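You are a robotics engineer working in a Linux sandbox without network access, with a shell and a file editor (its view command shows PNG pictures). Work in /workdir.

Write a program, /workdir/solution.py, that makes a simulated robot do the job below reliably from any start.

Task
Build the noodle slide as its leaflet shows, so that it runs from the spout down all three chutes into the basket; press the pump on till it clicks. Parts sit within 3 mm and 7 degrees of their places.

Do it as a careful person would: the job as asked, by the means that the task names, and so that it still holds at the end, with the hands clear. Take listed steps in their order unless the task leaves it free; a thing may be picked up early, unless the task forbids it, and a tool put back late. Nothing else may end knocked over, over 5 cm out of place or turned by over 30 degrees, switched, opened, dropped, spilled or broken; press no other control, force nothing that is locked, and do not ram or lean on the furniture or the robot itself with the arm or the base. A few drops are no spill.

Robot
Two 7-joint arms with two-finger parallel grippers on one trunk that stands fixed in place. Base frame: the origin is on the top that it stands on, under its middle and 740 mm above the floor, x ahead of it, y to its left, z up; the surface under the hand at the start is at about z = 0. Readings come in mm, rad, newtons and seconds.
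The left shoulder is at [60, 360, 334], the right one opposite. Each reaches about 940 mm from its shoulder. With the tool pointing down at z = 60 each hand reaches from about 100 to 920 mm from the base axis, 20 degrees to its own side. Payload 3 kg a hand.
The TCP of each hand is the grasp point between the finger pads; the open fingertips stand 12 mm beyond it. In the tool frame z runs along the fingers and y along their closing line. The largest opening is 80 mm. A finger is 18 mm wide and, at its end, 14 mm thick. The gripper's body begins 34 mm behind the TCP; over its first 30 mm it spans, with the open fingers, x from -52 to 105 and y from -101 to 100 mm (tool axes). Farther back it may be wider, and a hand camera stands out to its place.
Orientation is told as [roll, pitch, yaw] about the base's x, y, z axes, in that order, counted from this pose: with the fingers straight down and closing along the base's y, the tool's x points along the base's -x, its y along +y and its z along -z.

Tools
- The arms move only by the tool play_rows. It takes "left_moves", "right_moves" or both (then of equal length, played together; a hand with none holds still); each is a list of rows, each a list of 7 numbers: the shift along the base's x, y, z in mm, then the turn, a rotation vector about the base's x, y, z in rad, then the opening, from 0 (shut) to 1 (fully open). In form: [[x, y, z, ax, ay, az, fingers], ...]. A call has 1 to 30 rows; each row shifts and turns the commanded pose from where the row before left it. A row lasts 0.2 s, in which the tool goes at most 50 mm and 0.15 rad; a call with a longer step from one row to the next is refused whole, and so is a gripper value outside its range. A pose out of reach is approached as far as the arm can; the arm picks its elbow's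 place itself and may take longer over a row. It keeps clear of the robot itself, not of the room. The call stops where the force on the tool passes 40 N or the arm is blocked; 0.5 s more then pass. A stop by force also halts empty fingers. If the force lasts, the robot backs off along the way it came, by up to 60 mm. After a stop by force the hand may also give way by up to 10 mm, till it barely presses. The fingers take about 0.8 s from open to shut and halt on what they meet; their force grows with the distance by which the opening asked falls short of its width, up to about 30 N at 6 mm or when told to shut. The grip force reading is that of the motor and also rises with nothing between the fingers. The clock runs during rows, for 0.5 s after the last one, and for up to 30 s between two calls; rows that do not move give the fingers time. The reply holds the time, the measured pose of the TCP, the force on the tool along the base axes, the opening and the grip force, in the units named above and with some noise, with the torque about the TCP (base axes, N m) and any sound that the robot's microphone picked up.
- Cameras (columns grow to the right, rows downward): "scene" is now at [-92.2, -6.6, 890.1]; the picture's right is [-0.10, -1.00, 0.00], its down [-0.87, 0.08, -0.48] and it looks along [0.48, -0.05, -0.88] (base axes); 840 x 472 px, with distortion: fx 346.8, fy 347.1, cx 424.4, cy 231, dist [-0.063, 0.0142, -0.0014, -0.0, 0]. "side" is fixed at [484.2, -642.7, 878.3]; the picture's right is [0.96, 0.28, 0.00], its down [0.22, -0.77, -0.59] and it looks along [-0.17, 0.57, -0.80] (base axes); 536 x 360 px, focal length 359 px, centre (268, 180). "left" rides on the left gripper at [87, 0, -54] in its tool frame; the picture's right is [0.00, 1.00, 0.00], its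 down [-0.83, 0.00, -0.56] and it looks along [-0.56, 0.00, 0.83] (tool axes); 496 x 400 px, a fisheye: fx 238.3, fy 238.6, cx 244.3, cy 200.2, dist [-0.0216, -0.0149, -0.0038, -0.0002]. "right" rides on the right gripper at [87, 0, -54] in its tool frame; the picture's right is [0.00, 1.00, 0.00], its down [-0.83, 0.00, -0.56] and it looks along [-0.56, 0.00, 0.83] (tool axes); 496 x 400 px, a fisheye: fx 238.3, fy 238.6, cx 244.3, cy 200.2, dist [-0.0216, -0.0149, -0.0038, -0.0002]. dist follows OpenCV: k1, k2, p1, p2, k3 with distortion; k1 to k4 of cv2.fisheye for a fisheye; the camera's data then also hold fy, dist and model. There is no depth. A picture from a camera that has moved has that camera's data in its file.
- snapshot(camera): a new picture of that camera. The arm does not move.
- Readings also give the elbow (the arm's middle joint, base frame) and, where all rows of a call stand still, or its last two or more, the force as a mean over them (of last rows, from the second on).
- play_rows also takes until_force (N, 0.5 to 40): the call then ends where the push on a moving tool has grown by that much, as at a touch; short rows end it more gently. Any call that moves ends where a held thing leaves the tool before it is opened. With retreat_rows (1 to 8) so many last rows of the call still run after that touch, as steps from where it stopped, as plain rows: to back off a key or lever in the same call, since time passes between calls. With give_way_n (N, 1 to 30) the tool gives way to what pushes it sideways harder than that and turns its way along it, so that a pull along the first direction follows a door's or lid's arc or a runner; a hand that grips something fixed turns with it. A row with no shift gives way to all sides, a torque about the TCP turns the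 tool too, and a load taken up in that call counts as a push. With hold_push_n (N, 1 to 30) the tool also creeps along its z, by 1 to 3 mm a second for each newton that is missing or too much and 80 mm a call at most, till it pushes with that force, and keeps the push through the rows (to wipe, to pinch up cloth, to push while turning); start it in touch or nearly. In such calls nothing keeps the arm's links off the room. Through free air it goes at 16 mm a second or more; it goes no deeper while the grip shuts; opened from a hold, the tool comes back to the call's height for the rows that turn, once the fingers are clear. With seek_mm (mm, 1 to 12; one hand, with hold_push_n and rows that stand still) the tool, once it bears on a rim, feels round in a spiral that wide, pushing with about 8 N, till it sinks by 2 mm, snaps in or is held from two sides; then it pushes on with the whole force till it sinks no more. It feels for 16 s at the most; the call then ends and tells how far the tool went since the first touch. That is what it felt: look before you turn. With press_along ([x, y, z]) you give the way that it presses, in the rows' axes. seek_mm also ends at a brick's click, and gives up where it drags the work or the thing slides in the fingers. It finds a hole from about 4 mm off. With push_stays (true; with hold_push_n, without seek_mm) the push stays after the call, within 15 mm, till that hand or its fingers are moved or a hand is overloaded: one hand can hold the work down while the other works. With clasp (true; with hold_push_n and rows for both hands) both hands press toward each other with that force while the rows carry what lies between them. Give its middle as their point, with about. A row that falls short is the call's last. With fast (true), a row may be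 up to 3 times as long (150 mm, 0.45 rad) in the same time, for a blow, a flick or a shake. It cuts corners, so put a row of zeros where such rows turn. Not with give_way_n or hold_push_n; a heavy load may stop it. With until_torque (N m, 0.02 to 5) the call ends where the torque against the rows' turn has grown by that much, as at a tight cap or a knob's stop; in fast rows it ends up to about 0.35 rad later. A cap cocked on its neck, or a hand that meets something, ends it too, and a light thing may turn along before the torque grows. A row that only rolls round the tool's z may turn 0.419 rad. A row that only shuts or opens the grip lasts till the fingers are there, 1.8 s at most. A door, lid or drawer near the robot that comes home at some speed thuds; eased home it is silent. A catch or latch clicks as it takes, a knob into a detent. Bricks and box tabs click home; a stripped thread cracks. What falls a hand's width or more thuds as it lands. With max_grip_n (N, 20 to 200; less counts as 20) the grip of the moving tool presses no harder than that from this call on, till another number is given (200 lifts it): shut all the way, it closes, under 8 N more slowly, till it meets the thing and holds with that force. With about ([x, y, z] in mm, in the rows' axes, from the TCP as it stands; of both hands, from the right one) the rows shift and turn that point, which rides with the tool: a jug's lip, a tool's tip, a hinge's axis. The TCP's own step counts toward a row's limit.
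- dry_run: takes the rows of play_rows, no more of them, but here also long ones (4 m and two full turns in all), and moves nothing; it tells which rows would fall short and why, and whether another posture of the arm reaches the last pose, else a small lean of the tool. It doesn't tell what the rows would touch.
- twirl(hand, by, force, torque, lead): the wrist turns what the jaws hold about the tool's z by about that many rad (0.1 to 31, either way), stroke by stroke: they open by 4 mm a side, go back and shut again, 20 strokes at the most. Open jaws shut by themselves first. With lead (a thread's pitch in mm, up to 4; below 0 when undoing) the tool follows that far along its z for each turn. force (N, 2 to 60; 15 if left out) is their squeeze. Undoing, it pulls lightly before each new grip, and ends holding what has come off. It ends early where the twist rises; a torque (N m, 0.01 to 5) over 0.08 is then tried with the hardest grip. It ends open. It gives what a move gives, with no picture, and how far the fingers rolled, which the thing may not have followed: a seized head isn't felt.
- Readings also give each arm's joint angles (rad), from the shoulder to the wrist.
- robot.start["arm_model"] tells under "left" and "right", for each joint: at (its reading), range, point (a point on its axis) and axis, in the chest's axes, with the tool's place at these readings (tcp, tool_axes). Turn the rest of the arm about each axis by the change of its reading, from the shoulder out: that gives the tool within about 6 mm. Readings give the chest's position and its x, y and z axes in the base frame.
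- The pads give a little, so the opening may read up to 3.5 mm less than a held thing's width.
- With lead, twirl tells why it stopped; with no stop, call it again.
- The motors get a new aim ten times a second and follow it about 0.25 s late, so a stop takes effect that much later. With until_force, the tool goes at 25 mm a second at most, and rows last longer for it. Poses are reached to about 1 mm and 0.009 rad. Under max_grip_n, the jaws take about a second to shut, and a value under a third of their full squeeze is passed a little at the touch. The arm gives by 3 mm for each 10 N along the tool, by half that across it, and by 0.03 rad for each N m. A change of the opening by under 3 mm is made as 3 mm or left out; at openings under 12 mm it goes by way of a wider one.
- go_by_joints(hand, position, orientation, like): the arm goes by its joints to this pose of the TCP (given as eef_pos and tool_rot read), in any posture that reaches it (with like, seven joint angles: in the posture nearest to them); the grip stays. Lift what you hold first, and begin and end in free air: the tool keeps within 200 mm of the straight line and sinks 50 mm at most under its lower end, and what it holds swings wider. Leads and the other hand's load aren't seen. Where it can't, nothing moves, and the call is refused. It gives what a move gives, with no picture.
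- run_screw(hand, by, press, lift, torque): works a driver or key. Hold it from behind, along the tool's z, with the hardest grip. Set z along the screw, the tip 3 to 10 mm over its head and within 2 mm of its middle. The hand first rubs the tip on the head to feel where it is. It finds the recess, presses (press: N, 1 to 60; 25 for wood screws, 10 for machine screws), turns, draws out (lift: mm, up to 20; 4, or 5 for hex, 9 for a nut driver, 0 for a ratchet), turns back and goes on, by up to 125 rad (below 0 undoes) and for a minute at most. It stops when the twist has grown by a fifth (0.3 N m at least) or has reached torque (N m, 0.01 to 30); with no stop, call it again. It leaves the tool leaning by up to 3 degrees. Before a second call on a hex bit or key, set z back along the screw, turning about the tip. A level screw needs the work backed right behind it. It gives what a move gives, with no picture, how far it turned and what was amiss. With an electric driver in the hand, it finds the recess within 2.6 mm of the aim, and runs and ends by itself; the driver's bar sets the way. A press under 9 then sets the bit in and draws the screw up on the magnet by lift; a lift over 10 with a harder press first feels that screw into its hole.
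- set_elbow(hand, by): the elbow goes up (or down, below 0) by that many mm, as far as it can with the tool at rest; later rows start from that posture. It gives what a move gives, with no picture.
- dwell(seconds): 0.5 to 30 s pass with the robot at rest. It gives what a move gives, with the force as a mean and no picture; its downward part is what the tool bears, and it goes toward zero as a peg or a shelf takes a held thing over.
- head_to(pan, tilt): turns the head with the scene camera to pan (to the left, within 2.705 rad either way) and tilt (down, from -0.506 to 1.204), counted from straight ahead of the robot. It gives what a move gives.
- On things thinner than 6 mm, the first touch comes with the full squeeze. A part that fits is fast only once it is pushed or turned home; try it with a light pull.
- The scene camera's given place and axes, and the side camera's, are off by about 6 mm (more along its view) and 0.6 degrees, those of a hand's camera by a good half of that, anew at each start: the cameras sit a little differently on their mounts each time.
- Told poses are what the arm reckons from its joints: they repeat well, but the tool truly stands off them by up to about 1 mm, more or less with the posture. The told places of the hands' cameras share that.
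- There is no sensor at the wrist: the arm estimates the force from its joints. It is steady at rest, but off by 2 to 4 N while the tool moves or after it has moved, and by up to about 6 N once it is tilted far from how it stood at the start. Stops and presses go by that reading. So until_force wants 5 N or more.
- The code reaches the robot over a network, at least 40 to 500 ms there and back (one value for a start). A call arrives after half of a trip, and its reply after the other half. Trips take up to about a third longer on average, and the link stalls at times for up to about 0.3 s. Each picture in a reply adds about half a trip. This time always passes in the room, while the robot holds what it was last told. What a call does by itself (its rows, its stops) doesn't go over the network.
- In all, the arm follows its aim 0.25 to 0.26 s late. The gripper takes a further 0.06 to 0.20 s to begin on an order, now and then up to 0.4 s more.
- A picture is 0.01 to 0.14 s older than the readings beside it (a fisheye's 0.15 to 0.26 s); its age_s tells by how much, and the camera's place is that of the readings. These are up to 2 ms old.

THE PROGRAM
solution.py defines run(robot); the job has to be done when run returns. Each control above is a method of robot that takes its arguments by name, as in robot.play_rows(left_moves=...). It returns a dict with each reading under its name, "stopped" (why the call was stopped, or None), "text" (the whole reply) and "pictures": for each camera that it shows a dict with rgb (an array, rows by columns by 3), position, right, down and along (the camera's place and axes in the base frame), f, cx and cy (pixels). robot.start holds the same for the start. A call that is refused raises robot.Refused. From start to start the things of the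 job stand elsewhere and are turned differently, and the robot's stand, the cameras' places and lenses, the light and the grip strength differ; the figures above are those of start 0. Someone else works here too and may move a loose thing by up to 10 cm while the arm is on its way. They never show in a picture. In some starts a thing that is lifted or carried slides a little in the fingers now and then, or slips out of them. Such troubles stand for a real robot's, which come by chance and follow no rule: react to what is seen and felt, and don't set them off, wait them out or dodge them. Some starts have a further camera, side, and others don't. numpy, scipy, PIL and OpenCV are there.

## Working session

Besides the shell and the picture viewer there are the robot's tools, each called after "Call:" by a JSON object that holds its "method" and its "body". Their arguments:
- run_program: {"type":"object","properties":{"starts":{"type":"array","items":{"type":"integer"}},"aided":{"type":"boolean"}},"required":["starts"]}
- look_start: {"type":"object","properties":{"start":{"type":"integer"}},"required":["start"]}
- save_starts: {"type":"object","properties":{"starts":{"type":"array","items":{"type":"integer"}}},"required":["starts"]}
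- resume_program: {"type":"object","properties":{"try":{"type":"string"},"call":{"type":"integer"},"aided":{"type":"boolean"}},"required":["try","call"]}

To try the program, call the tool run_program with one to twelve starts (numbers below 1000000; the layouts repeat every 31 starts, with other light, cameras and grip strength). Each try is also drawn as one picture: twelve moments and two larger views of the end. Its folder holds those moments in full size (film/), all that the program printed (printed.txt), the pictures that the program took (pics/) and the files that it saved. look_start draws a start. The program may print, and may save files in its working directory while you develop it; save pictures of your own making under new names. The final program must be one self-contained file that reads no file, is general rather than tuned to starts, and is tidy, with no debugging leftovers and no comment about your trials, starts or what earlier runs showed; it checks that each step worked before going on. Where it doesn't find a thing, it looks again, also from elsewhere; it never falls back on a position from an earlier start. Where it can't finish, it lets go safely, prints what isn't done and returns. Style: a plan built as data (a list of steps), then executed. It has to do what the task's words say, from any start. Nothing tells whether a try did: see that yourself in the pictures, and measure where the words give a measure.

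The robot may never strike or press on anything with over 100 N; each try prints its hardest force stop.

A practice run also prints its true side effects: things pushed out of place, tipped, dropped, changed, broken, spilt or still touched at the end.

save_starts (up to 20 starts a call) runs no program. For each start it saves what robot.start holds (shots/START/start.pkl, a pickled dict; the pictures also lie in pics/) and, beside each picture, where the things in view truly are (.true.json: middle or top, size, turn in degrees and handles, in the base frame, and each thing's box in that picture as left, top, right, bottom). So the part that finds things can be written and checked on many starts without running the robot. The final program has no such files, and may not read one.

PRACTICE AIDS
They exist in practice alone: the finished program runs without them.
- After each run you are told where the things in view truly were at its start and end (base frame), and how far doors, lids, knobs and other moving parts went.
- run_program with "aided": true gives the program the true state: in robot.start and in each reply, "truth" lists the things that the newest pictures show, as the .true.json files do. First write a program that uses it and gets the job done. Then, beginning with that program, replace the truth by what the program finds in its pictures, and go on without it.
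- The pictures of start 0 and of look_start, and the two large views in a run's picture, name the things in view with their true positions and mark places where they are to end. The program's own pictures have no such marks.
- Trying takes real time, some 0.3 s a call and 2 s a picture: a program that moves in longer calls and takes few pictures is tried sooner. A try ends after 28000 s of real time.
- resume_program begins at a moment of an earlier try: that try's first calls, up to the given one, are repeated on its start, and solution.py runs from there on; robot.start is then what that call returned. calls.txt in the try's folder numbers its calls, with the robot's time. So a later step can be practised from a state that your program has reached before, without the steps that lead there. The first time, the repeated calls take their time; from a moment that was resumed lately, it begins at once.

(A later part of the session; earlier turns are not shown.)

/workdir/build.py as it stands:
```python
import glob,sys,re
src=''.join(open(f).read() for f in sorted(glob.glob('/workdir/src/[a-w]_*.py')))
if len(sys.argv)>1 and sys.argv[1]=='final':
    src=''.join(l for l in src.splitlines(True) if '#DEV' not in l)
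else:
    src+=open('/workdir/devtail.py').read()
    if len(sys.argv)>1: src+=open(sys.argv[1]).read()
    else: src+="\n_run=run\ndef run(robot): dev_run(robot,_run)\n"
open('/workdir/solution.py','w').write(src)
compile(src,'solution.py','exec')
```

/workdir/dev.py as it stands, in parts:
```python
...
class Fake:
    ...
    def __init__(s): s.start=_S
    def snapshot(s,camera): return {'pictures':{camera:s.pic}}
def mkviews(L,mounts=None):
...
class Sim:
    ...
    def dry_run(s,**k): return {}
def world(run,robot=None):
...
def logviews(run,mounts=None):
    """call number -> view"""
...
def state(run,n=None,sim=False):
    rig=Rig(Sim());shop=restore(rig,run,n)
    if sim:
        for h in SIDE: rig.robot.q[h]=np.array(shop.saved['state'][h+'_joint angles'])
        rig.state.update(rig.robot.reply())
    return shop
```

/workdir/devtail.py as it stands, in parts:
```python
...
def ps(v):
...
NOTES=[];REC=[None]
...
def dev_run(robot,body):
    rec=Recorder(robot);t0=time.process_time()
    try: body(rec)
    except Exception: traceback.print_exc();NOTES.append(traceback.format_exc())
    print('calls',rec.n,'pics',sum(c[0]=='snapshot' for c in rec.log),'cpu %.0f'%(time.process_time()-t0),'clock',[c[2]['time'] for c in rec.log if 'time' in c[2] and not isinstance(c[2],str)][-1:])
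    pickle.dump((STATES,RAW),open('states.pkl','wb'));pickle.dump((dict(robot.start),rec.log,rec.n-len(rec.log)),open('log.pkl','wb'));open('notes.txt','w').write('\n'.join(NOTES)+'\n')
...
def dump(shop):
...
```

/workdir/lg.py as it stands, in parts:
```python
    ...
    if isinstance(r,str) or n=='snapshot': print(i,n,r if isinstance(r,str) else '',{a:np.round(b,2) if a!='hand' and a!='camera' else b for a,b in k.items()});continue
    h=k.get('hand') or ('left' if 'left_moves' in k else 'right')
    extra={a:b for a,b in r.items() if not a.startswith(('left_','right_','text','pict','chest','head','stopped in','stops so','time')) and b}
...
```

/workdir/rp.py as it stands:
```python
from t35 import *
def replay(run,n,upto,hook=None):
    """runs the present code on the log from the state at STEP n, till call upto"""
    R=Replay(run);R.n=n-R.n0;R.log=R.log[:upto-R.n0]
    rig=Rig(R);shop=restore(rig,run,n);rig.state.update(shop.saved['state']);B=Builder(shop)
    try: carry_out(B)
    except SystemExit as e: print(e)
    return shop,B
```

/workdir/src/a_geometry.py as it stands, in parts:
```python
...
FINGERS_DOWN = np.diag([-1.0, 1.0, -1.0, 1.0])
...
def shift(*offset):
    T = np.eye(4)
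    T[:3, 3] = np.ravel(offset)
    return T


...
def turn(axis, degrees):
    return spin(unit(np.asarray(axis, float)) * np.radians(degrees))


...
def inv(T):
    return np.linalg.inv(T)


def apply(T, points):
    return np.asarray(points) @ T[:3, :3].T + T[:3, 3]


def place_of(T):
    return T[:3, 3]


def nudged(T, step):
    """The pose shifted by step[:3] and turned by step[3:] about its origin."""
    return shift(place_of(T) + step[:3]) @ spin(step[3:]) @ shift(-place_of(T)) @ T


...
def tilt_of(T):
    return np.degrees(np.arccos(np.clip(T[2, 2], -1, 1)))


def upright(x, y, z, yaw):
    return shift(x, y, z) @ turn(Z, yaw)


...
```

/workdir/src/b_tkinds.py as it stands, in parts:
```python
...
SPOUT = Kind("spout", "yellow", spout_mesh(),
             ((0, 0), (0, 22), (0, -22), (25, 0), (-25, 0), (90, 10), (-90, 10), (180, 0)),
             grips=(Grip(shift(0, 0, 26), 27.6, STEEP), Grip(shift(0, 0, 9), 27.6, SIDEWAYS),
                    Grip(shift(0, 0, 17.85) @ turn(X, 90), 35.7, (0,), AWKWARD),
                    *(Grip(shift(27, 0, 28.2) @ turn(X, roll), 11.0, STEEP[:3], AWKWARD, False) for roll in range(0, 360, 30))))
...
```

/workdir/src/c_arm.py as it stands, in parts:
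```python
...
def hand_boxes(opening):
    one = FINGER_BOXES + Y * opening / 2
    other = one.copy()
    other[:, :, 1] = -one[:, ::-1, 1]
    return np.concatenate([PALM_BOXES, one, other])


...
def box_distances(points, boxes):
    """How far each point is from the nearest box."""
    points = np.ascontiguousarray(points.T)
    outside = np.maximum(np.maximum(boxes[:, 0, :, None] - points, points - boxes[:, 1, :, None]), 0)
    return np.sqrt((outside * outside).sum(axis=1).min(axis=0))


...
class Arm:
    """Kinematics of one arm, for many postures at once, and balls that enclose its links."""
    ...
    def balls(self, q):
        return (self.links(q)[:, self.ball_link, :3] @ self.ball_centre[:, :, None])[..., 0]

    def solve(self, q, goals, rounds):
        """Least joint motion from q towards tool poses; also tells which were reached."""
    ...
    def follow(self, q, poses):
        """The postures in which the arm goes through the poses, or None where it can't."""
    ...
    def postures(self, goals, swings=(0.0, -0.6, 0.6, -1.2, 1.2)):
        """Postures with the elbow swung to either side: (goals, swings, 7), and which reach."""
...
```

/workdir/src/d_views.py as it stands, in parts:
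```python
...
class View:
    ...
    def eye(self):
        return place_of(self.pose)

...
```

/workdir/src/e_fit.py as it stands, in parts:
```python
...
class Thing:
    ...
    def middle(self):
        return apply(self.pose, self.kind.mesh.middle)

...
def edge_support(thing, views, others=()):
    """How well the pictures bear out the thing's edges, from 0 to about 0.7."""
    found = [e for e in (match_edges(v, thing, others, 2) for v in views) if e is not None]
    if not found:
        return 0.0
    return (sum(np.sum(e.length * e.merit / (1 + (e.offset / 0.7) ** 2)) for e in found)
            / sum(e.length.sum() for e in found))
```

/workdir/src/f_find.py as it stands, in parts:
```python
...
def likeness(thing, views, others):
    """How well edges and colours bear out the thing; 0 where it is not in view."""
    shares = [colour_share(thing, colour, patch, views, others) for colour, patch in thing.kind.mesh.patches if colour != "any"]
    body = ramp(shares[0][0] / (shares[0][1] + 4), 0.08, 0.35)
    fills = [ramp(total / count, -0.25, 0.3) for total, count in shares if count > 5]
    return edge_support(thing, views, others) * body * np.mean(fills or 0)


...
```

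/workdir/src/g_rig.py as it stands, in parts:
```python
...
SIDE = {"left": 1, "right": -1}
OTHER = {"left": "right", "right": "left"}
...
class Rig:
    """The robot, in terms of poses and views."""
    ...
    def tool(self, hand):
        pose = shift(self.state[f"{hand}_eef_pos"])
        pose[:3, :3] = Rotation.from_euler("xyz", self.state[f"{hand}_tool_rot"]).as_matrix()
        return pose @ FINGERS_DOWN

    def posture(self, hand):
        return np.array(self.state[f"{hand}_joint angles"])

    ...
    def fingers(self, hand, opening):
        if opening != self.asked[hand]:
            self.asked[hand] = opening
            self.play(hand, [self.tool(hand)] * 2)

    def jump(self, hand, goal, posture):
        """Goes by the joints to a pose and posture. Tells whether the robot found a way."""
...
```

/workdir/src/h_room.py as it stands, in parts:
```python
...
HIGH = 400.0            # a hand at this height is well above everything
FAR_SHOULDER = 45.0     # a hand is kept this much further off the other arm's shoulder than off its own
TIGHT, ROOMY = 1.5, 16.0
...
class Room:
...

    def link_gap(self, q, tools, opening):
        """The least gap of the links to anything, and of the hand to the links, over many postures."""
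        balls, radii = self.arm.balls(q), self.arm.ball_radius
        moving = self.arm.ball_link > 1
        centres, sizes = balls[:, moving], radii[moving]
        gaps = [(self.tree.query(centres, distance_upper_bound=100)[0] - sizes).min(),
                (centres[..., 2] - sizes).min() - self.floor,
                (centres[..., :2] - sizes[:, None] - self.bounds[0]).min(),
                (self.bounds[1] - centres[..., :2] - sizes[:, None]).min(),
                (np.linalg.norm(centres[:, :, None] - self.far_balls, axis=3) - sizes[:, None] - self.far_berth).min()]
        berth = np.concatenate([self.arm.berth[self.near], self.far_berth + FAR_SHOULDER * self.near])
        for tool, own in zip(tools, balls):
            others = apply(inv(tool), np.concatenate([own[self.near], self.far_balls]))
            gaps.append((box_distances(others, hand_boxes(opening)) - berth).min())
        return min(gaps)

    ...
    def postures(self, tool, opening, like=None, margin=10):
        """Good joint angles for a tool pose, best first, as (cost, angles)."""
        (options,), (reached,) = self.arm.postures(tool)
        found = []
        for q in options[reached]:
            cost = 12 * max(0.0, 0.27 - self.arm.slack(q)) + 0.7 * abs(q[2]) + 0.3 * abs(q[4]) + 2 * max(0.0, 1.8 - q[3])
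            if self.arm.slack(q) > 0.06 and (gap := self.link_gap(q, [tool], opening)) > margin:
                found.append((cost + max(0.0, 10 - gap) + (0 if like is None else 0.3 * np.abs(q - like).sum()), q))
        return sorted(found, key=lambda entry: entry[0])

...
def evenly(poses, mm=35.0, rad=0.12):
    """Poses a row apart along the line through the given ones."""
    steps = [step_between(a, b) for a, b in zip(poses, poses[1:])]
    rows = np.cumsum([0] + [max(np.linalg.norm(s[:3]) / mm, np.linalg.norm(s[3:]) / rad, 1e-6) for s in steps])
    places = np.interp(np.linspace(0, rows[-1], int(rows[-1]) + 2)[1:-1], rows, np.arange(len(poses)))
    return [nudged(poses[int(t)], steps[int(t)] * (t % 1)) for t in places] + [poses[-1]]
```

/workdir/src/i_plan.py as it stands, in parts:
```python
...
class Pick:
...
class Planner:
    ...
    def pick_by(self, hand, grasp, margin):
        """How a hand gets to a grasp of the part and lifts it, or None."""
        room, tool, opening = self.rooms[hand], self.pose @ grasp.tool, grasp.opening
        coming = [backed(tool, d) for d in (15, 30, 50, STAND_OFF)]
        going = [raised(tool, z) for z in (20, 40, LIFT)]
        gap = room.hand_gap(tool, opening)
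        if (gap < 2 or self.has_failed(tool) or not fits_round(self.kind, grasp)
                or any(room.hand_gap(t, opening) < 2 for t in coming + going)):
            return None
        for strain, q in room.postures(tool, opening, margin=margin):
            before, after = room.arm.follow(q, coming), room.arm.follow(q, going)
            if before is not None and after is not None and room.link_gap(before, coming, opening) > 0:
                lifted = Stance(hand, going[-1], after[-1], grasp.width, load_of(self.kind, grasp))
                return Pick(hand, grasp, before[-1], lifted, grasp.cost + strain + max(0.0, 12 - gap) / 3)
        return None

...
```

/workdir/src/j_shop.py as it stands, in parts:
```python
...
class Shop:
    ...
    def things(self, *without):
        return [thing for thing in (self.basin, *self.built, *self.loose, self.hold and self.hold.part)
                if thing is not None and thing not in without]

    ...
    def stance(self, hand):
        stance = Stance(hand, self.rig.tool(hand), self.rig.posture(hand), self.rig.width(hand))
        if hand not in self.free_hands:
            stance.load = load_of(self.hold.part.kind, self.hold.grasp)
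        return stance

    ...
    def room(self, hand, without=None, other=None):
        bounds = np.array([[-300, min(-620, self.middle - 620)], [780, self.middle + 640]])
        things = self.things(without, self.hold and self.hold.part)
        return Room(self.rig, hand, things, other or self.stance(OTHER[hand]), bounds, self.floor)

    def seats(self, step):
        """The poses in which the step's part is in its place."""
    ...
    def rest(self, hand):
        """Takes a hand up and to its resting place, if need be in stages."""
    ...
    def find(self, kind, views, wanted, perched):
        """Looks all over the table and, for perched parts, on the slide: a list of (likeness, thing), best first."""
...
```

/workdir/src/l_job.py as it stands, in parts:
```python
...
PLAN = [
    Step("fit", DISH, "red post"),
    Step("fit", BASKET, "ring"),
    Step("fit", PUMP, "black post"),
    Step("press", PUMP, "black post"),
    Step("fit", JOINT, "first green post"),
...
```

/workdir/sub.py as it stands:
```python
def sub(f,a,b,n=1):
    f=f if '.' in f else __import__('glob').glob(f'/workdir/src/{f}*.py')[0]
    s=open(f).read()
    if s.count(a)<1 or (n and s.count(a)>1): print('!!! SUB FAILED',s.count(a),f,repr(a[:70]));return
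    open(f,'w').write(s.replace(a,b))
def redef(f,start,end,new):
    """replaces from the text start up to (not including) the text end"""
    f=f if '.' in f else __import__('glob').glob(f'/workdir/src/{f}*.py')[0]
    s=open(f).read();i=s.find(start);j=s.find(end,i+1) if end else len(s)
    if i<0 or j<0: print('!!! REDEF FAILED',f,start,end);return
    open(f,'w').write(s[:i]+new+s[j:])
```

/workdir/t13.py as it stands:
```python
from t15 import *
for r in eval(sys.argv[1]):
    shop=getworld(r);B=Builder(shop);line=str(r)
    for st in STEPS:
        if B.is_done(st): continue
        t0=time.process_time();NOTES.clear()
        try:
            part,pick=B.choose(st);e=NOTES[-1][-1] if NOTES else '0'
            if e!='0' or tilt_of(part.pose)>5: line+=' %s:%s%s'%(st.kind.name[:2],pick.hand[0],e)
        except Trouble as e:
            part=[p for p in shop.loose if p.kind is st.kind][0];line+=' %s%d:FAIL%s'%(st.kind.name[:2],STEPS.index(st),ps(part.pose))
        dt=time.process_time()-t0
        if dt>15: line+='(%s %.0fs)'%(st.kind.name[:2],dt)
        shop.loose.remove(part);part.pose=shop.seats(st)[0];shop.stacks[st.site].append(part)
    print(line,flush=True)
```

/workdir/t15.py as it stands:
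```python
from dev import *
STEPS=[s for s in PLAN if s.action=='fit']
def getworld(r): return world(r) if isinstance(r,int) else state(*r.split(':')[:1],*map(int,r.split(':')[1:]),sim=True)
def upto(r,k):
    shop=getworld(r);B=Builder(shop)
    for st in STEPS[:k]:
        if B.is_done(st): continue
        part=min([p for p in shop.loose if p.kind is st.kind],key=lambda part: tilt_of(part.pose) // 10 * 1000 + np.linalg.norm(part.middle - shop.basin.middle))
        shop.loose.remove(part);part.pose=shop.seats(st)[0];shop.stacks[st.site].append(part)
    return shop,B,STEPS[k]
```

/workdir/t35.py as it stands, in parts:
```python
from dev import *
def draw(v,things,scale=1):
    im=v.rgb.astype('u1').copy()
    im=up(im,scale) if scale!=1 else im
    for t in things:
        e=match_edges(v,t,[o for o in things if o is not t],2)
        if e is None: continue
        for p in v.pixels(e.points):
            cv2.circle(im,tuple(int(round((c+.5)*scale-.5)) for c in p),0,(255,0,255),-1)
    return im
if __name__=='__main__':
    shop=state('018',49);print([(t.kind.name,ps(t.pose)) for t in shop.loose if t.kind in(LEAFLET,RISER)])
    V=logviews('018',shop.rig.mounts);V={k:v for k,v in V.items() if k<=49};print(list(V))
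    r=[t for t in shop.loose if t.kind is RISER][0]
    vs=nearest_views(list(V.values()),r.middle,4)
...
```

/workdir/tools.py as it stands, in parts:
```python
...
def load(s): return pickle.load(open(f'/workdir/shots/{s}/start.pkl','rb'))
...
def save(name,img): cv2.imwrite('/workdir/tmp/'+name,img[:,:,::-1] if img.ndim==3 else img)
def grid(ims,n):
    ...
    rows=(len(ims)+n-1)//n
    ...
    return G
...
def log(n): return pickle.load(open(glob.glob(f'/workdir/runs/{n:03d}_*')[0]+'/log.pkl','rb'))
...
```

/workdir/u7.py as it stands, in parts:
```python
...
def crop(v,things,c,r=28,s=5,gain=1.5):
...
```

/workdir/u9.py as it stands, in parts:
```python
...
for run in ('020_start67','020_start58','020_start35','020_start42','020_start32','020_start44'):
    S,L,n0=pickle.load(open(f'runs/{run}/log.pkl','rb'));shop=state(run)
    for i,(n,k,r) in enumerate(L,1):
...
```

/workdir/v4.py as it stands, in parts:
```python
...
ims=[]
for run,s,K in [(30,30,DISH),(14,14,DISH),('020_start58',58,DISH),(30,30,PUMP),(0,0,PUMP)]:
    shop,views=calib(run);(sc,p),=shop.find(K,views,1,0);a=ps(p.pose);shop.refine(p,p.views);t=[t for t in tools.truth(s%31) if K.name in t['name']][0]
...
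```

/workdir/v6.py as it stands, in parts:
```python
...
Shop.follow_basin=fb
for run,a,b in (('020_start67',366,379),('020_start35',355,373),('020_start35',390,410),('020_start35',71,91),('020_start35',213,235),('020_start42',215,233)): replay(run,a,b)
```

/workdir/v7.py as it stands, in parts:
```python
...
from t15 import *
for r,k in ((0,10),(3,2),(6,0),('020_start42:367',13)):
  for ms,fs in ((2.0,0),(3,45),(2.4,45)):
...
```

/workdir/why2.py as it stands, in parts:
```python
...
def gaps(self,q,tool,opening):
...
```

```bash
cd /workdir && export OMP_NUM_THREADS=1 OPENBLAS_NUM_THREADS=1; cat e_dry.py; python why.py "[(3,2),(6,0)]" 2 | cut -c1-230; python - <<'EOF'
from t15 import *
for r in (0,3,6):
    shop=world(r);print(r,[(t.kind.name[:2],t.middle.round().tolist(),round(tilt_of(t.pose))) for t in shop.loose if t.middle[1]<-100])
EOF
```

```text
def run(robot):
    def body(rec):
        rig=Rig(rec);shop=Shop(rig);out=[]
        for h in SIDE: shop.rest(h)
        def probe(hand,poses):
            rows=[];cur=rig.tool(hand)
            for p in poses:
                rows.append([*step_between(cur,p).tolist(),rig.asked[hand]/80]);cur=p
            try: r=rec.dry_run(**{hand+'_moves':rows})
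            except rec.Refused as e: r={'text':'REF '+str(e)}
            out.append((hand,rig.tool(hand),rig.posture(hand),rig.posture(OTHER[hand]),rig.asked[hand],poses,r['text']))
        # left arm across, right arm swung away
        t=shift(250,-760,450)@FINGERS_DOWN;rig.jump('right',t,rig.arms['right'].postures(t,(0.0,))[0][0,0])
        rig.fingers('left',44)
        for yaw in (0,45,90,135,180,-135,-90,-45):
            t=upright(380,-150,400,yaw)@FINGERS_DOWN
            P=shop.room('left').postures(t,44)
            if not P: continue
            try: rig.jump('left',t,P[0][1])
            except Trouble: continue
            for y,z in ((-300,30),(-360,30),(-300,100),(-240,60),(-180,60),(-100,60),(0,60)):
                probe('left',[upright(380,y,z,yaw)@FINGERS_DOWN,upright(40,y,z,yaw)@FINGERS_DOWN])
        shop.rest('left');shop.rest('right');rig.fingers('right',44)
        for yaw in (0,45,90,135,180,-135,-90,-45):
            t=upright(450,-330,400,yaw)@FINGERS_DOWN
            P=shop.room('right').postures(t,44)
            if not P: continue
            try: rig.jump('right',t,P[0][1])
            except Trouble: continue
            for y,z in ((-300,30),(-360,30),(-240,60),(-100,60),(0,60)):
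                probe('right',[upright(450,y,z,yaw)@FINGERS_DOWN,upright(40,y,z,yaw)@FINGERS_DOWN])
            for tilt in (-30,30):
                T=turn(Y,tilt)@turn(Z,yaw)@FINGERS_DOWN
                probe('right',[shift(450,-330,40)@T,shift(40,-330,40)@T])
        pickle.dump(out,open('dry.pkl','wb'))
    dev_run(robot,body)
3 fit pump (black post) (271.1 -401.5 28.6 y-120.8 t90.2) [ 256. -427.   29.]
     (264.7 -409.8 33.0 y-122.1 t16.7) lean 97 [ 1.37  1.09 -0.07  1.23 -0.07  0.55 -0.73] slack 0.64 cloud -30(l3@[ 48.  27. 405.]) floor 110 bnd 206 far 15(l5-f0) own 469(b10) handfar -14(b1) 
     (264.6 -410.5 32.0 y-121.1 t15.0) lean 90 [ 1.42  1.14 -0.12  1.1  -0.13  0.73 -0.65] slack 0.59 cloud -40(l3@[ 48.  27. 390.]) floor 110 bnd 190 far -0(l5-f0) own 483(b10) handfar -24(b2) 
   left {'floor': 1437, 'noIK': 159, 'gap': 227, 'links': 71, 'self': 12}
     (251.6 -434.4 30.2 y-124.1 t45.6) lean 45 [ 0.09  0.33 -0.78  2.93  1.38  1.02  0.08] slack 0.11 cloud 106(l6@[ 311. -438.   50.]) floor 71 bnd -14 far 530(l2-f3) own 1(b0) handfar 659(b1) 
     (251.5 -434.0 29.9 y-121.0 t45.2) lean 45 [-1.08  0.22  0.28  2.97  1.34  0.72 -0.05] slack 0.06 cloud 110(l6@[ 311. -438.   50.]) floor 72 bnd -2 far 565(l2-f3) own -3(b1) handfar 654(b0) 
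   right {'floor': 1437, 'links': 212, 'gap': 227, 'noIK': 13, 'self': 12, 'follow': 5}
6 fit dish (red post) (181.5 -244.2 14.1 y171.1 t68.8) [ 167. -250.   20.]
     (151.0 -257.2 28.6 y-167.9 t40.2) lean 30 [ 1.78  0.93 -0.25  1.51 -0.39  1.17 -1.11] slack 0.80 cloud -45(l3@[  0.  55. 450.]) floor 79 bnd 205 far -120(l5-f0) own 435(b1) handfar -103(b2) 
     (151.6 -256.7 27.8 y-162.7 t39.1) lean 30 [ 1.8   0.9  -0.27  1.59 -0.42  1.08 -0.98] slack 0.83 cloud -46(l3@[ 14. -53. 435.]) floor 79 bnd 201 far -107(l5-f0) own 429(b1) handfar -103(b4) 
   left {'floor': 286, 'links': 34, 'gap': 2}
     (179.0 -246.0 21.4 y-159.0 t22.5) lean 90 [-1.13  0.69  1.02  3.04 -1.34  0.65 -2.19] slack 0.00 cloud 69(l6@[ 276. -307.   63.]) floor 94 bnd -26 far 449(l5-f0) own 24(b1) handfar 413(b0) 
     (177.4 -245.9 17.9 y-157.5 t21.2) lean 90 [-0.83  0.5   0.96  3.04 -1.21  0.53 -2.13] slack 0.00 cloud 80(l6@[ 276. -307.   63.]) floor 91 bnd 53 far 418(l5-f0) own 25(b1) handfar 403(b1) 
   right {'floor': 286, 'noIK': 19, 'links': 14, 'follow': 1, 'gap': 2}
0 [('ba', [477.0, -216.0, 33.0], 0), ('di', [368.0, -281.0, 25.0], 0), ('pu', [328.0, -416.0, 29.0], 90), ('jo', [464.0, -335.0, 36.0], 0), ('jo', [274.0, -307.0, 36.0], 0), ('jo', [414.0, -419.0, 36.0], 0), ('jo', [356.0, -342.0, 36.0], 0), ('jo', [183.0, -354.0, 28.0], 0), ('jo', [163.0, -421.0, 15.0], 90), ('ri', [465.0, -405.0, 85.0], 0)]
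3 [('ba', [422.0, -208.0, 33.0], 0), ('di', [426.0, -311.0, 25.0], 0), ('pu', [256.0, -427.0, 29.0], 90), ('jo', [316.0, -243.0, 36.0], 0), ('jo', [322.0, -428.0, 36.0], 0), ('jo', [402.0, -419.0, 36.0], 0), ('jo', [242.0, -273.0, 36.0], 0), ('jo', [553.0, -290.0, 15.0], 90), ('jo', [551.0, -415.0, 16.0], 90), ('ri', [466.0, -405.0, 85.0], 0)]
6 [('ba', [455.0, -135.0, 33.0], 0), ('di', [167.0, -250.0, 20.0], 69), ('pu', [378.0, -167.0, 29.0], 90), ('jo', [283.0, -311.0, 36.0], 0), ('jo', [447.0, -231.0, 36.0], 0), ('jo', [542.0, -265.0, 15.0], 90), ('jo', [161.0, -126.0, 16.0], 90), ('ri', [465.0, -305.0, 85.0], 0)]
```

```bash
cd /workdir && cat > e_dry2.py <<'EOF'
def run(robot):
    def body(rec):
        rig=Rig(rec);shop=Shop(rig);out=[];rng=np.random.default_rng(1)
        for h in SIDE: shop.rest(h)
        def probe(hand,poses):
            rows=rig.rows(hand,poses)
            try: r=rec.dry_run(**{hand+'_moves':rows})
            except rec.Refused as e: r={'text':'REF '+str(e)}
            out.append((hand,rig.tool(hand),rig.posture(hand),rig.posture(OTHER[hand]),rig.asked[hand],poses,{k:v for k,v in r.items() if k!='pictures'}))
        for hand,far in (('left',(380,450,450)),('left',(230,560,480)),('right',(380,450,450))):
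            s=SIDE[hand];o=OTHER[hand]
            for h in SIDE: shop.rest(h)
            t=shift(far[0],-s*far[1],far[2])@FINGERS_DOWN;rig.jump(o,t,rig.arms[o].postures(t,(0.0,))[0][0,0])
            rig.fingers(hand,44)
            for yaw in (0,45,90,135,180,-135,-90,-45):
                t=upright(400,-100*s,380,yaw)@FINGERS_DOWN
                P=shop.room(hand).postures(t,44)
                if not P or not rig.jump(hand,t,P[0][1]): continue
                for y,z,tx,ty in ((300,30,0,0),(380,30,0,0),(300,110,0,0),(230,60,0,0),(400,30,-25,0),(400,30,-25,25),(250,30,-20,25),(330,40,0,30)):
                    T=turn(X,tx*s)@turn(Y,ty)@turn(Z,yaw)@FINGERS_DOWN
                    probe(hand,[shift(400,-100*s,z+40)@T,shift(380,-y*s,z)@T]+[shift(x,-y*s,z)@T for x in range(370,90,-10)])
        pickle.dump(out,open('dry.pkl','wb'))
    dev_run(robot,body)
EOF
python build.py e_dry2.py
```

```text
(no output)
```

Call:
{"method": "run_program", "body": {"starts": [5]}}

```text
start 5: the program ran to its end; ended at 130 s after 230 calls; force stops 0; side effects: none; picture: runs/021_start5/film.png
truly, at the start (base frame, mm): noodle slide basin middle [323.0, 93.0, 25.0], turned -85.0 degrees; bamboo joint middle [205.0, -315.0, 36.0], turned -16.0 degrees; bamboo chute middle [229.0, 399.0, 32.0], turned -110.0 degrees; bamboo joint middle [219.0, -218.0, 36.0], turned 19.0 degrees; bamboo joint middle [373.0, -130.0, 36.0], turned 88.0 degrees; bamboo chute middle [342.0, 378.0, 32.0], turned -83.0 degrees; bamboo joint middle [265.0, -338.0, 36.0], turned -68.0 degrees; bamboo joint middle [211.0, -104.0, 36.0], turned -70.0 degrees; bamboo joint middle [273.0, -272.0, 36.0], turned -15.0 degrees; bamboo chute middle [479.0, 401.0, 32.0], turned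 -90.0 degrees; noodle basket middle [481.0, -157.0, 33.0], turned 2.0 degrees; spring onion dish middle [461.0, -243.0, 25.0], turned -95.0 degrees; riser pipe middle [465.0, -305.0, 85.0], turned -90.0 degrees; water spout middle [315.0, 533.0, 26.0], turned 174.0 degrees; water pump middle [339.0, -342.0, 28.0], turned 30.0 degrees; noodle slide leaflet middle [650.0, 48.0, 133.0], turned -94.0 degrees
truly, at the end (base frame, mm): noodle slide basin middle [323.0, 93.0, 25.0], turned -85.0 degrees; bamboo joint middle [205.0, -315.0, 36.0], turned -16.0 degrees; bamboo chute middle [229.0, 399.0, 32.0], turned -110.0 degrees; bamboo joint middle [219.0, -218.0, 36.0], turned 19.0 degrees; bamboo joint middle [373.0, -130.0, 36.0], turned 88.0 degrees; bamboo chute middle [342.0, 378.0, 32.0], turned -83.0 degrees; bamboo joint middle [265.0, -338.0, 36.0], turned -68.0 degrees; bamboo joint middle [211.0, -104.0, 36.0], turned -70.0 degrees; bamboo joint middle [273.0, -272.0, 36.0], turned -15.0 degrees; bamboo chute middle [479.0, 401.0, 32.0], turned -90.0 degrees; noodle basket middle [481.0, -157.0, 33.0], turned 2.0 degrees; spring onion dish middle [461.0, -243.0, 25.0], turned -95.0 degrees; riser pipe middle [465.0, -305.0, 85.0], turned -90.0 degrees; water spout middle [315.0, 533.0, 26.0], turned 174.0 degrees; water pump middle [339.0, -342.0, 28.0], turned 30.0 degrees; noodle slide leaflet middle [650.0, 48.0, 133.0], turned -94.0 degrees
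calls 230 pics 0 cpu 1 clock [128.4]
```

```bash
cd /workdir && export OMP_NUM_THREADS=1 OPENBLAS_NUM_THREADS=1; cat > v8.py <<'EOF'
import dev,re
from t15 import *
D=pickle.load(open('runs/021_start5/dry.pkl','rb'));S=pickle.load(open('runs/021_start5/log.pkl','rb'))[0]
A={h:Arm(S,h) for h in SIDE}
print(D[0][-1]);rows=[]
for hand,tool,q,fq,op,poses,r in D:
    m=re.findall(r'row (\d+)[^;]*?: ([^;]*); short by ([\d.]+) mm',r['text'])
    if not m: continue
    k,why,sh=int(m[0][0])-1,m[0][1],float(m[0][2])
    if k<3 or 'other arm' not in why: continue
    T=shift(min(sh,10),0,0)@poses[k];arm,far=A[hand],A[OTHER[hand]]
    Q=arm.follow(q,evenly([tool,*poses[:k],T]))
    if Q is None: continue
    b=arm.balls(Q[-1])[0];fb=far.balls(fq)[0];mv=arm.ball_link>1
    Dm=np.linalg.norm(b[mv,None]-fb,axis=2)-arm.ball_radius[mv,None]-far.berth;i,j=np.unravel_index(Dm.argmin(),Dm.shape)
    o=box_distances(apply(inv(T),fb),hand_boxes(op))-far.berth
    ob=[(box_distances(apply(inv(T),fb),hand_boxes(op)[n:n+1])-far.berth).min() for n in range(7)]
    rows.append((min(o.min(),Dm.min()),hand,'%.2f'%fq[0],ps(T),'link %.0f(b%d l%d-f%d)'%(Dm.min(),np.flatnonzero(mv)[i],arm.ball_link[mv][i],j),'hand %.0f(f%d box%d)'%(o.min(),o.argmin(),np.argmin(ob)),'short %.0f'%sh))
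rows.sort(key=lambda r:-r[0]);print(len(rows),np.percentile([r[0] for r in rows],[0,10,50,90,100]))
for r in rows[:22]+rows[22::8]: print('%.0f'%r[0],*r[1:])
EOF
python v8.py
```

```text
{'stopped': None, 'text': "left hand would fall short: row 15, 16, 17, 18, 19, 20, 21, 22, 23, 24, 25, 26, 27, 28, 29, 30 (row 15: the arm would meet the robot's body; short by 11.0 mm and 0.0 rad; no clear posture reaches the last pose from here)", 'left hand would fall short': "row 15, 16, 17, 18, 19, 20, 21, 22, 23, 24, 25, 26, 27, 28, 29, 30 (row 15: the arm would meet the robot's body; short by 11.0 mm and 0.0 rad; no clear posture reaches the last pose from here)"}
36 [-47.11 -37.2  -10.8    2.28   9.66]
10 left -0.27 (275.0 -400.0 30.0 y-90.0 t25.0) link 41(b25 l5-f3) hand 10(f1 box1) short 5
9 left -0.27 (220.0 -300.0 30.0 y-135.0 t0.0) link 15(b26 l5-f4) hand 9(f2 box3) short 10
5 left -0.88 (218.0 -400.0 30.0 y-50.6 t34.8) link 52(b25 l5-f3) hand 5(f2 box1) short 8
2 left -0.27 (130.0 -250.0 30.0 y-94.5 t31.6) link 49(b28 l6-f2) hand 2(f1 box2) short 10
2 left -0.88 (220.0 -400.0 30.0 y39.4 t34.8) link 55(b25 l5-f3) hand 2(f0 box0) short 10
2 left -0.27 (210.0 -300.0 30.0 y180.0 t0.0) link 6(b26 l5-f4) hand 2(f2 box3) short 10
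1 left -0.27 (130.0 -250.0 30.0 y-139.5 t31.6) link 49(b28 l6-f2) hand 1(f1 box2) short 10
1 left -0.88 (129.0 -250.0 30.0 y-139.5 t31.6) link 49(b28 l6-f2) hand 1(f1 box2) short 9
1 left -0.27 (209.0 -300.0 110.0 y180.0 t0.0) link 8(b27 l5-f8) hand 1(f4 box3) short 9
-0 left -0.27 (190.0 -400.0 30.0 y174.4 t34.8) link 29(b25 l5-f3) hand -0(f1 box2) short 10
-0 left -0.27 (275.0 -400.0 30.0 y0.0 t25.0) link 40(b25 l5-f3) hand -0(f1 box6) short 5
-3 left -0.88 (198.0 -230.0 60.0 y-135.0 t0.0) link -3(b27 l5-f8) hand 3(f8 box3) short 8
-5 left -0.88 (235.0 -400.0 30.0 y-95.6 t34.8) link 67(b25 l5-f3) hand -5(f1 box0) short 5
-5 left -0.27 (209.0 -300.0 110.0 y-135.0 t0.0) link 8(b27 l5-f8) hand -5(f8 box3) short 9
-9 left -0.88 (210.0 -300.0 30.0 y180.0 t0.0) link -9(b27 l5-f8) hand 1(f8 box3) short 11
-9 left -0.88 (210.0 -300.0 30.0 y-135.0 t0.0) link -9(b27 l5-f8) hand -8(f8 box3) short 13
-9 left -0.88 (229.0 -300.0 110.0 y180.0 t0.0) link -9(b27 l5-f8) hand -5(f8 box3) short 9
-10 left -0.88 (250.0 -300.0 110.0 y90.0 t0.0) link 11(b27 l5-f8) hand -10(f3 box1) short 11
-11 left -0.88 (245.0 -300.0 30.0 y135.0 t0.0) link 21(b27 l5-f8) hand -11(f1 box1) short 5
-12 left -0.27 (168.0 -230.0 60.0 y-135.0 t0.0) link -12(b27 l5-f8) hand -8(f8 box3) short 8
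-14 right -0.27 (165.0 230.0 60.0 y135.0 t0.0) link -14(b27 l5-f6) hand -10(f6 box3) short 5
-15 left -0.88 (198.0 -230.0 60.0 y90.0 t0.0) link -2(b27 l5-f8) hand -15(f8 box3) short 8
-15 left -0.88 (198.0 -230.0 60.0 y-90.0 t0.0) link -3(b27 l5-f8) hand -15(f8 box3) short 8
-34 right -0.27 (275.0 400.0 30.0 y0.0 t25.0) link -34(b24 l4-f3) hand -0(f1 box6) short 5
```

```bash
cd /workdir && export OMP_NUM_THREADS=1 OPENBLAS_NUM_THREADS=1; cat > v9.py <<'EOF'
import dev
from rp import *
from why2 import gaps
dev.FAR_SHOULDER=0
for run,n in (('020_start67',303),('020_start58',493)):
    S,L,n0=pickle.load(open(f'runs/{run}/log.pkl','rb'));shop=state(run);shop.loose=[]
    for nm,k,r in L[:n-1]:
        if not isinstance(r,str) and nm!='snapshot': shop.rig.state.update(r)
    nm,k,r=L[n-1];print(r['text'][-330:].replace('\n',' | '),r['stopped'],len(k['left_moves']));st=shop.stance('left');room=shop.room('left');T,q=st.tool,st.q
    for i,row in enumerate(k['left_moves'],1):
        T=nudged(T,np.array(row[:6]));q=room.arm.solve(q,T,10)[0][0]
        if i>10: print(i,ps(T),q,gaps(room,q,T,st.opening))
EOF
python v9.py | cut -c1-420
```

```text
6 | right_gripper_force: 0.1 | right_joint angles: [-0.276, -0.724, 0.002, 2.426, 0.0, 1.438, -0.272] | right_elbow: [-81.9, -319.9, 625.1] | left joints allow a turn about the tool's z of: [4.712, 0.0] | chest position: [0.1, 0.0, 334.0] | chest axes: [[1.0, -0.0001, 0.0], [0.0001, 1.0, 0.0], [0.0, 0.0, 1.0]] | head pan, tilt: [0.248, 1.098] None 19
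11 (300.9 -220.7 233.7 y-52.2 t14.6) [ 0.37  0.43  0.82  1.96 -0.1   0.78  0.29] cloud 123(l5@[ 360. -349.  484.]) floor 312 bnd 349 far 144(l5-f4) own 388(b6) handfar 71(b8) 
12 (290.2 -253.5 229.0 y-49.9 t12.4) [ 0.5   0.52  0.76  1.83 -0.19  0.86  0.42] cloud 84(l5@[ 360. -349.  484.]) floor 309 bnd 339 far 118(l5-f4) own 423(b6) handfar 56(b8) 
13 (280.6 -284.8 217.8 y-46.3 t8.9) [ 0.64  0.6   0.68  1.69 -0.27  0.93  0.57] cloud 53(l5@[ 360. -349.  484.]) floor 299 bnd 301 far 101(l6-f1) own 456(b10) handfar 42(b4) 
14 (272.2 -313.2 202.3 y-42.0 t4.8) [ 0.77  0.69  0.6   1.54 -0.35  1.    0.71] cloud 44(l5@[ 360. -349.  484.]) floor 285 bnd 264 far 84(l6-f1) own 470(b10) handfar 26(b4) 
15 (265.0 -338.1 183.4 y-37.2 t0.0) [ 0.9   0.79  0.53  1.39 -0.42  1.07  0.85] cloud 61(l5@[ 360. -349.  484.]) floor 266 bnd 230 far 68(l5-f1) own 472(b10) handfar 23(b4) 
16 (265.0 -338.1 160.1 y-37.2 t0.0) [ 0.91  0.82  0.51  1.4  -0.43  1.04  0.86] cloud 67(l3@[ 48.  27. 525.]) floor 243 bnd 230 far 63(l5-f1) own 473(b10) handfar 23(b4) 
17 (265.0 -338.1 136.8 y-37.2 t0.0) [ 0.91  0.85  0.5   1.4  -0.44  1.    0.86] cloud 66(l3@[ 48.  27. 510.]) floor 220 bnd 230 far 59(l6-f0) own 474(b10) handfar 23(b3) 
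18 (265.0 -338.1 113.4 y-37.2 t0.0) [ 0.92  0.89  0.49  1.4  -0.46  0.97  0.87] cloud 66(l3@[ 48.  27. 495.]) floor 196 bnd 230 far 56(l6-f0) own 476(b10) handfar 23(b3) 
19 (265.0 -338.1 113.4 y-37.2 t0.0) [ 0.92  0.89  0.49  1.4  -0.46  0.97  0.87] cloud 66(l3@[ 48.  27. 495.]) floor 196 bnd 230 far 56(l6-f0) own 476(b10) handfar 23(b3) 
 angles: [-0.271, -0.726, -0.003, 2.429, 0.0, 1.435, -0.274] | right_elbow: [-83.0, -321.0, 625.0] | left joints allow a turn about the tool's z of: [2.793, 0.0] | chest position: [-0.1, -0.0, 334.0] | chest axes: [[1.0, -0.0001, 0.0], [0.0001, 1.0, 0.0], [0.0, 0.0, 1.0]] | head pan, tilt: [0.251, 1.1] | stops so far: 2, the hardest at 48 N None 15
11 (263.6 -288.2 152.9 y-160.0 t0.5) [ 0.86  0.66  0.48  1.68 -0.37  0.89 -1.31] cloud 80(l3@[ 39.  39. 555.]) floor 236 bnd 282 far 62(l5-f1) own 443(b10) handfar 58(b8) 
12 (248.1 -310.7 133.9 y-156.4 t0.3) [ 0.92  0.74  0.45  1.59 -0.38  0.9  -1.22] cloud 66(l3@[ 39.  39. 540.]) floor 217 bnd 258 far 47(l5-f1) own 451(b10) handfar 37(b8) 
13 (232.3 -331.7 113.5 y-152.6 t0.0) [ 0.99  0.82  0.43  1.49 -0.39  0.91 -1.13] cloud 49(l3@[ 48.  27. 510.]) floor 196 bnd 236 far 24(l6-f0) own 460(b10) handfar 16(b3) 
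14 (232.3 -331.7 113.5 y-152.6 t0.0) [ 0.99  0.82  0.43  1.49 -0.39  0.91 -1.13] cloud 49(l3@[ 48.  27. 510.]) floor 196 bnd 236 far 24(l6-f0) own 460(b10) handfar 16(b3) 
15 (232.3 -331.7 113.5 y-152.6 t0.0) [ 0.99  0.82  0.43  1.49 -0.39  0.91 -1.13] cloud 49(l3@[ 48.  27. 510.]) floor 196 bnd 236 far 24(l6-f0) own 460(b10) handfar 16(b3) 
```

```bash
cd /workdir && cat > /tmp/ed7.py <<'EOF'
from sub import *
sub('h_room','FAR_SHOULDER = 45.0 ','FAR_SHOULDER = 12.0 ')
sub('i_plan','''                return Pick(hand, grasp, before[-1], lifted, grasp.cost + strain + max(0.0, 12 - gap) / 3)''','''                across = max(0.0, -SIDE[hand] * tool[1, 3] - 180) / 30
                return Pick(hand, grasp, before[-1], lifted, grasp.cost + strain + across + max(0.0, 12 - gap) / 3)''')
EOF
python /tmp/ed7.py; export OMP_NUM_THREADS=1 OPENBLAS_NUM_THREADS=1; (python t13.py "[0,3,6,9,14]" > tmp/o1.txt 2>&1 &  python t13.py "[21,24,30,'020_start44','020_start67']" > tmp/o2.txt 2>&1; wait); cat tmp/o1.txt tmp/o2.txt
```

```text
0 pu:r1 jo:r4 jo10:FAIL(190.7 -415.9 15.0 y-179.0 t90.0) ch:l1
3 pu:l5 jo:r1 jo:r3 sp:l3
6 di:l1 pu:l1 jo:r1 jo:l1 jo:l1 jo:r1 sp:l0
9 ba:r0 pu:l1 jo:l1 jo:r3 jo:r3
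14 pu:l1 jo:r1 jo:l2 ch:l0
21 di:r1 pu:r1 jo:r3 jo:r3 ch:l1
24 pu:r3 jo:l1 jo:r1 jo:l3 jo:r5(jo 18s) jo:l1
30 pu:r4 jo:r2 jo:l3
020_start44 pu:l1 jo:l1 jo:l3 jo:r3
020_start67 pu:r1 ch:l2
```

```bash
cd /workdir && cat > /tmp/ed8.py <<'EOF'
from sub import *
sub('h_room','''FAR_SHOULDER = 12.0     # a hand is kept this much further off the other arm's shoulder than off its own
''','')
sub('h_room','''    def link_gap(self, q, tools, opening):
        """The least gap of the links to anything, and of the hand to the links, over many postures."""''','''    def link_gap(self, q, tools, opening, shy=0.0):
        """The least gap of the links to anything, and of the hand to the links, over many postures.

        The hand's gap to the other arm's shoulder, which the robot guards more widely, counts as less by shy."""''')
sub('h_room','self.far_berth + FAR_SHOULDER * self.near','self.far_berth + shy * self.near')
sub('h_room','(gap := self.link_gap(q, [tool], opening)) > margin','(gap := self.link_gap(q, [tool], opening, 1.5 * margin)) > margin')
EOF
python /tmp/ed8.py; export OMP_NUM_THREADS=1 OPENBLAS_NUM_THREADS=1; (python t13.py "[0,3,6]" > tmp/o1.txt 2>&1 &  python t13.py "[24,30,'020_start67']" > tmp/o2.txt 2>&1; wait); cat tmp/o1.txt tmp/o2.txt; cat > v10.py <<'EOF'
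import dev
from rp import *
dev.VERBOSE=True
replay('020_start42',308,325)
replay('020_start35',48,71)
# perched spout at the end of 67
shop=state('020_start67',487,sim=True);V=logviews('020_start67',shop.rig.mounts);ks=[k for k in V if k>590];print(ks)
shop.loose=[t for t in shop.loose if t.kind is not SPOUT];t0=time.process_time()
for a in range(0,12,4):
    vs=[V[k] for k in ks[a:a+4]];print([v.eye.round() for v in vs]);print([(round(s,2),ps(t.pose)) for s,t in shop.find(SPOUT,vs,1,True)],time.process_time()-t0)
print(ps(shop.seats(PLAN[-2])[0]))
EOF
python v10.py; python build.py
```

```text
0 pu:r1 jo:r4 jo:l3 ch:l1
3 pu:l3 jo:r1 jo:r3 sp:l3
6 di:l1 pu:l1 jo:r1 jo:l1 jo:l1 jo:r1 sp:l0
24 pu:r3 jo:l1 jo:r1 jo:l3 jo:r5(jo 18s) jo:l1
30 pu:r4 jo:l2 jo:l3
020_start67 pu:r1 ch:l2
308 STEP fit riser (black post) 1
308 pick right (456.9 -300.2 8.1 y0.7 t0.0) (456.9 -300.2 141.6 y0.7 t0.0) 0.00
313    loose seen <-0.5 0.5 0.2|0.1 -0.2 -1.0> 0.27 0.73
313 riser (456.5 -300.0 8.0 y0.3 t0.0) 0.32 6
316    gripped riser 23.90 <0.2 -0.1 0.6|0.1 0.5 -0.4> [0.2 0.2 0.6]
318    held seen <-3.4 -0.0 -12.4|-0.2 3.9 -3.4> 0.20 108
318 deliver right (431.6 202.2 201.2 y89.2 t3.4)
fit riser (black post): the right hand ended 687 mm and 89 degrees short (None)
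319 TROUBLE the right hand ended 687 mm and 89 degrees short (None)
diverged at 320: play_rows for go_by_joints
48 STEP fit dish (red post) 0
48 pick right (394.3 -131.2 8.0 y-138.9 t0.0) (394.3 -131.2 43.5 y-63.9 t0.0) 0.00
52    loose seen <-1.3 -1.7 1.6|0.3 -0.1 0.3> 0.53 1.19
52 dish (394.2 -130.4 7.9 y-140.6 t0.0) 0.40 6
55    gripped dish 51.30 <-0.5 -0.5 0.9|-0.3 0.0 -0.0> [1.1 -1.7 -0.2]
57    held seen <1.1 -0.6 -0.8|0.9 -0.4 3.2> 0.49 24
62    held seen (-0.3 -0.6 0.7 y37.2 t0.7) 0.35 1
63    socket 0.30
63 deliver right (364.4 220.1 70.5 y27.0 t1.4)
65    held seen <-0.8 -0.3 0.6|0.2 -0.2 -1.9> 0.46 1
65    basin seen <-0.1 -1.0 -0.2|-0.0 0.1 0.0> 0.36
68    lowered [0.9 0.1 -0.6 0.2 0.2 -0.2] [-0.4 -1.2 2.5]
71    basin seen <0.7 0.1 -0.3|0.0 0.0 -0.0> 0.40
71    placed <-0.8 0.4 -2.2|-0.7 -1.8 -0.6> 0.47
71 STEP fit basket (ring) 0
71 pick right (454.9 -35.7 8.0 y129.8 t0.0) (426.9 -59.0 48.9 y-50.2 t12.5) 12.50
log ends
[591, 597, 599, 601, 603, 607, 611, 615, 617, 622, 624, 626, 630, 634, 638, 643, 647, 651, 653, 655, 660, 662, 666, 668, 672, 674, 677, 682, 686, 688, 690, 695, 697, 701, 703, 707, 709, 713, 717]
[array([325., 202., 328.]), array([256., 133., 288.]), array([318., 345., 289.]), array([530., 283., 289.])]
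[(np.float64(0.17), '(423.8 199.9 218.1 y84.8 t83.9)')] 1.5890855220000013
[array([572., 100., 250.]), array([367., -78., 315.]), array([199.,  97., 314.]), array([459., 241., 314.])]
[(np.float64(0.26), '(375.7 207.1 230.0 y-83.7 t7.3)')] 2.4645330530000003
[array([599.,  89., 272.]), array([221., -20., 314.]), array([ 387., -187.,  314.]), array([ 196., -199.,  357.])]
[] 3.242520601999999
(382.8 205.9 220.5 y-85.6 t0.0)
```

```bash
cd /workdir && export OMP_NUM_THREADS=1 OPENBLAS_NUM_THREADS=1; cat > v11.py <<'EOF'
import dev
from rp import *
ims=[];old=Shop.sight_held
def sh(self,*views):
    h=self.hold;p0=self.rig.tool(h.hand)@inv(h.grasp.tool);r=old(self,*views);t0=Thing(h.part.kind,p0);o=self.things(h.part)
    print(dev.NOTES[-1],'expected: edge %.2f like %.2f'%(edge_support(t0,views,o),likeness(t0,views,o)),'found edge %.2f'%edge_support(h.part,views,o))
    c=place_of(self.rig.tool(h.hand))-Z*40
    from u7 import crop
    ims.extend([crop(views[0],[],c,110,2,1.2),crop(views[0],[t0],c,110,2,1.2),crop(views[0],[h.part],c,110,2,1.2)]);return r
Shop.sight_held=sh
for a in (('020_start42',308,319),('020_start35',373,384),('020_start67',466,477)): replay(*a)
save('a.png',grid(ims,3))
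EOF
python v11.py
```

```text
318    held seen <-3.4 -0.0 -12.4|-0.2 3.9 -3.4> 0.20 108 expected: edge 0.22 like 0.13 found edge 0.21
fit riser (black post): the right hand ended 687 mm and 89 degrees short (None)
log ends
fit riser (black post): the left hand can't get up
fit riser (black post): the left hand can't get up
diverged at 376: play_rows for snapshot
476    held seen <1.1 -0.2 -1.0|-0.1 -0.0 -0.3> 0.35 1 expected: edge 0.28 like 0.28 found edge 0.35
log ends
```

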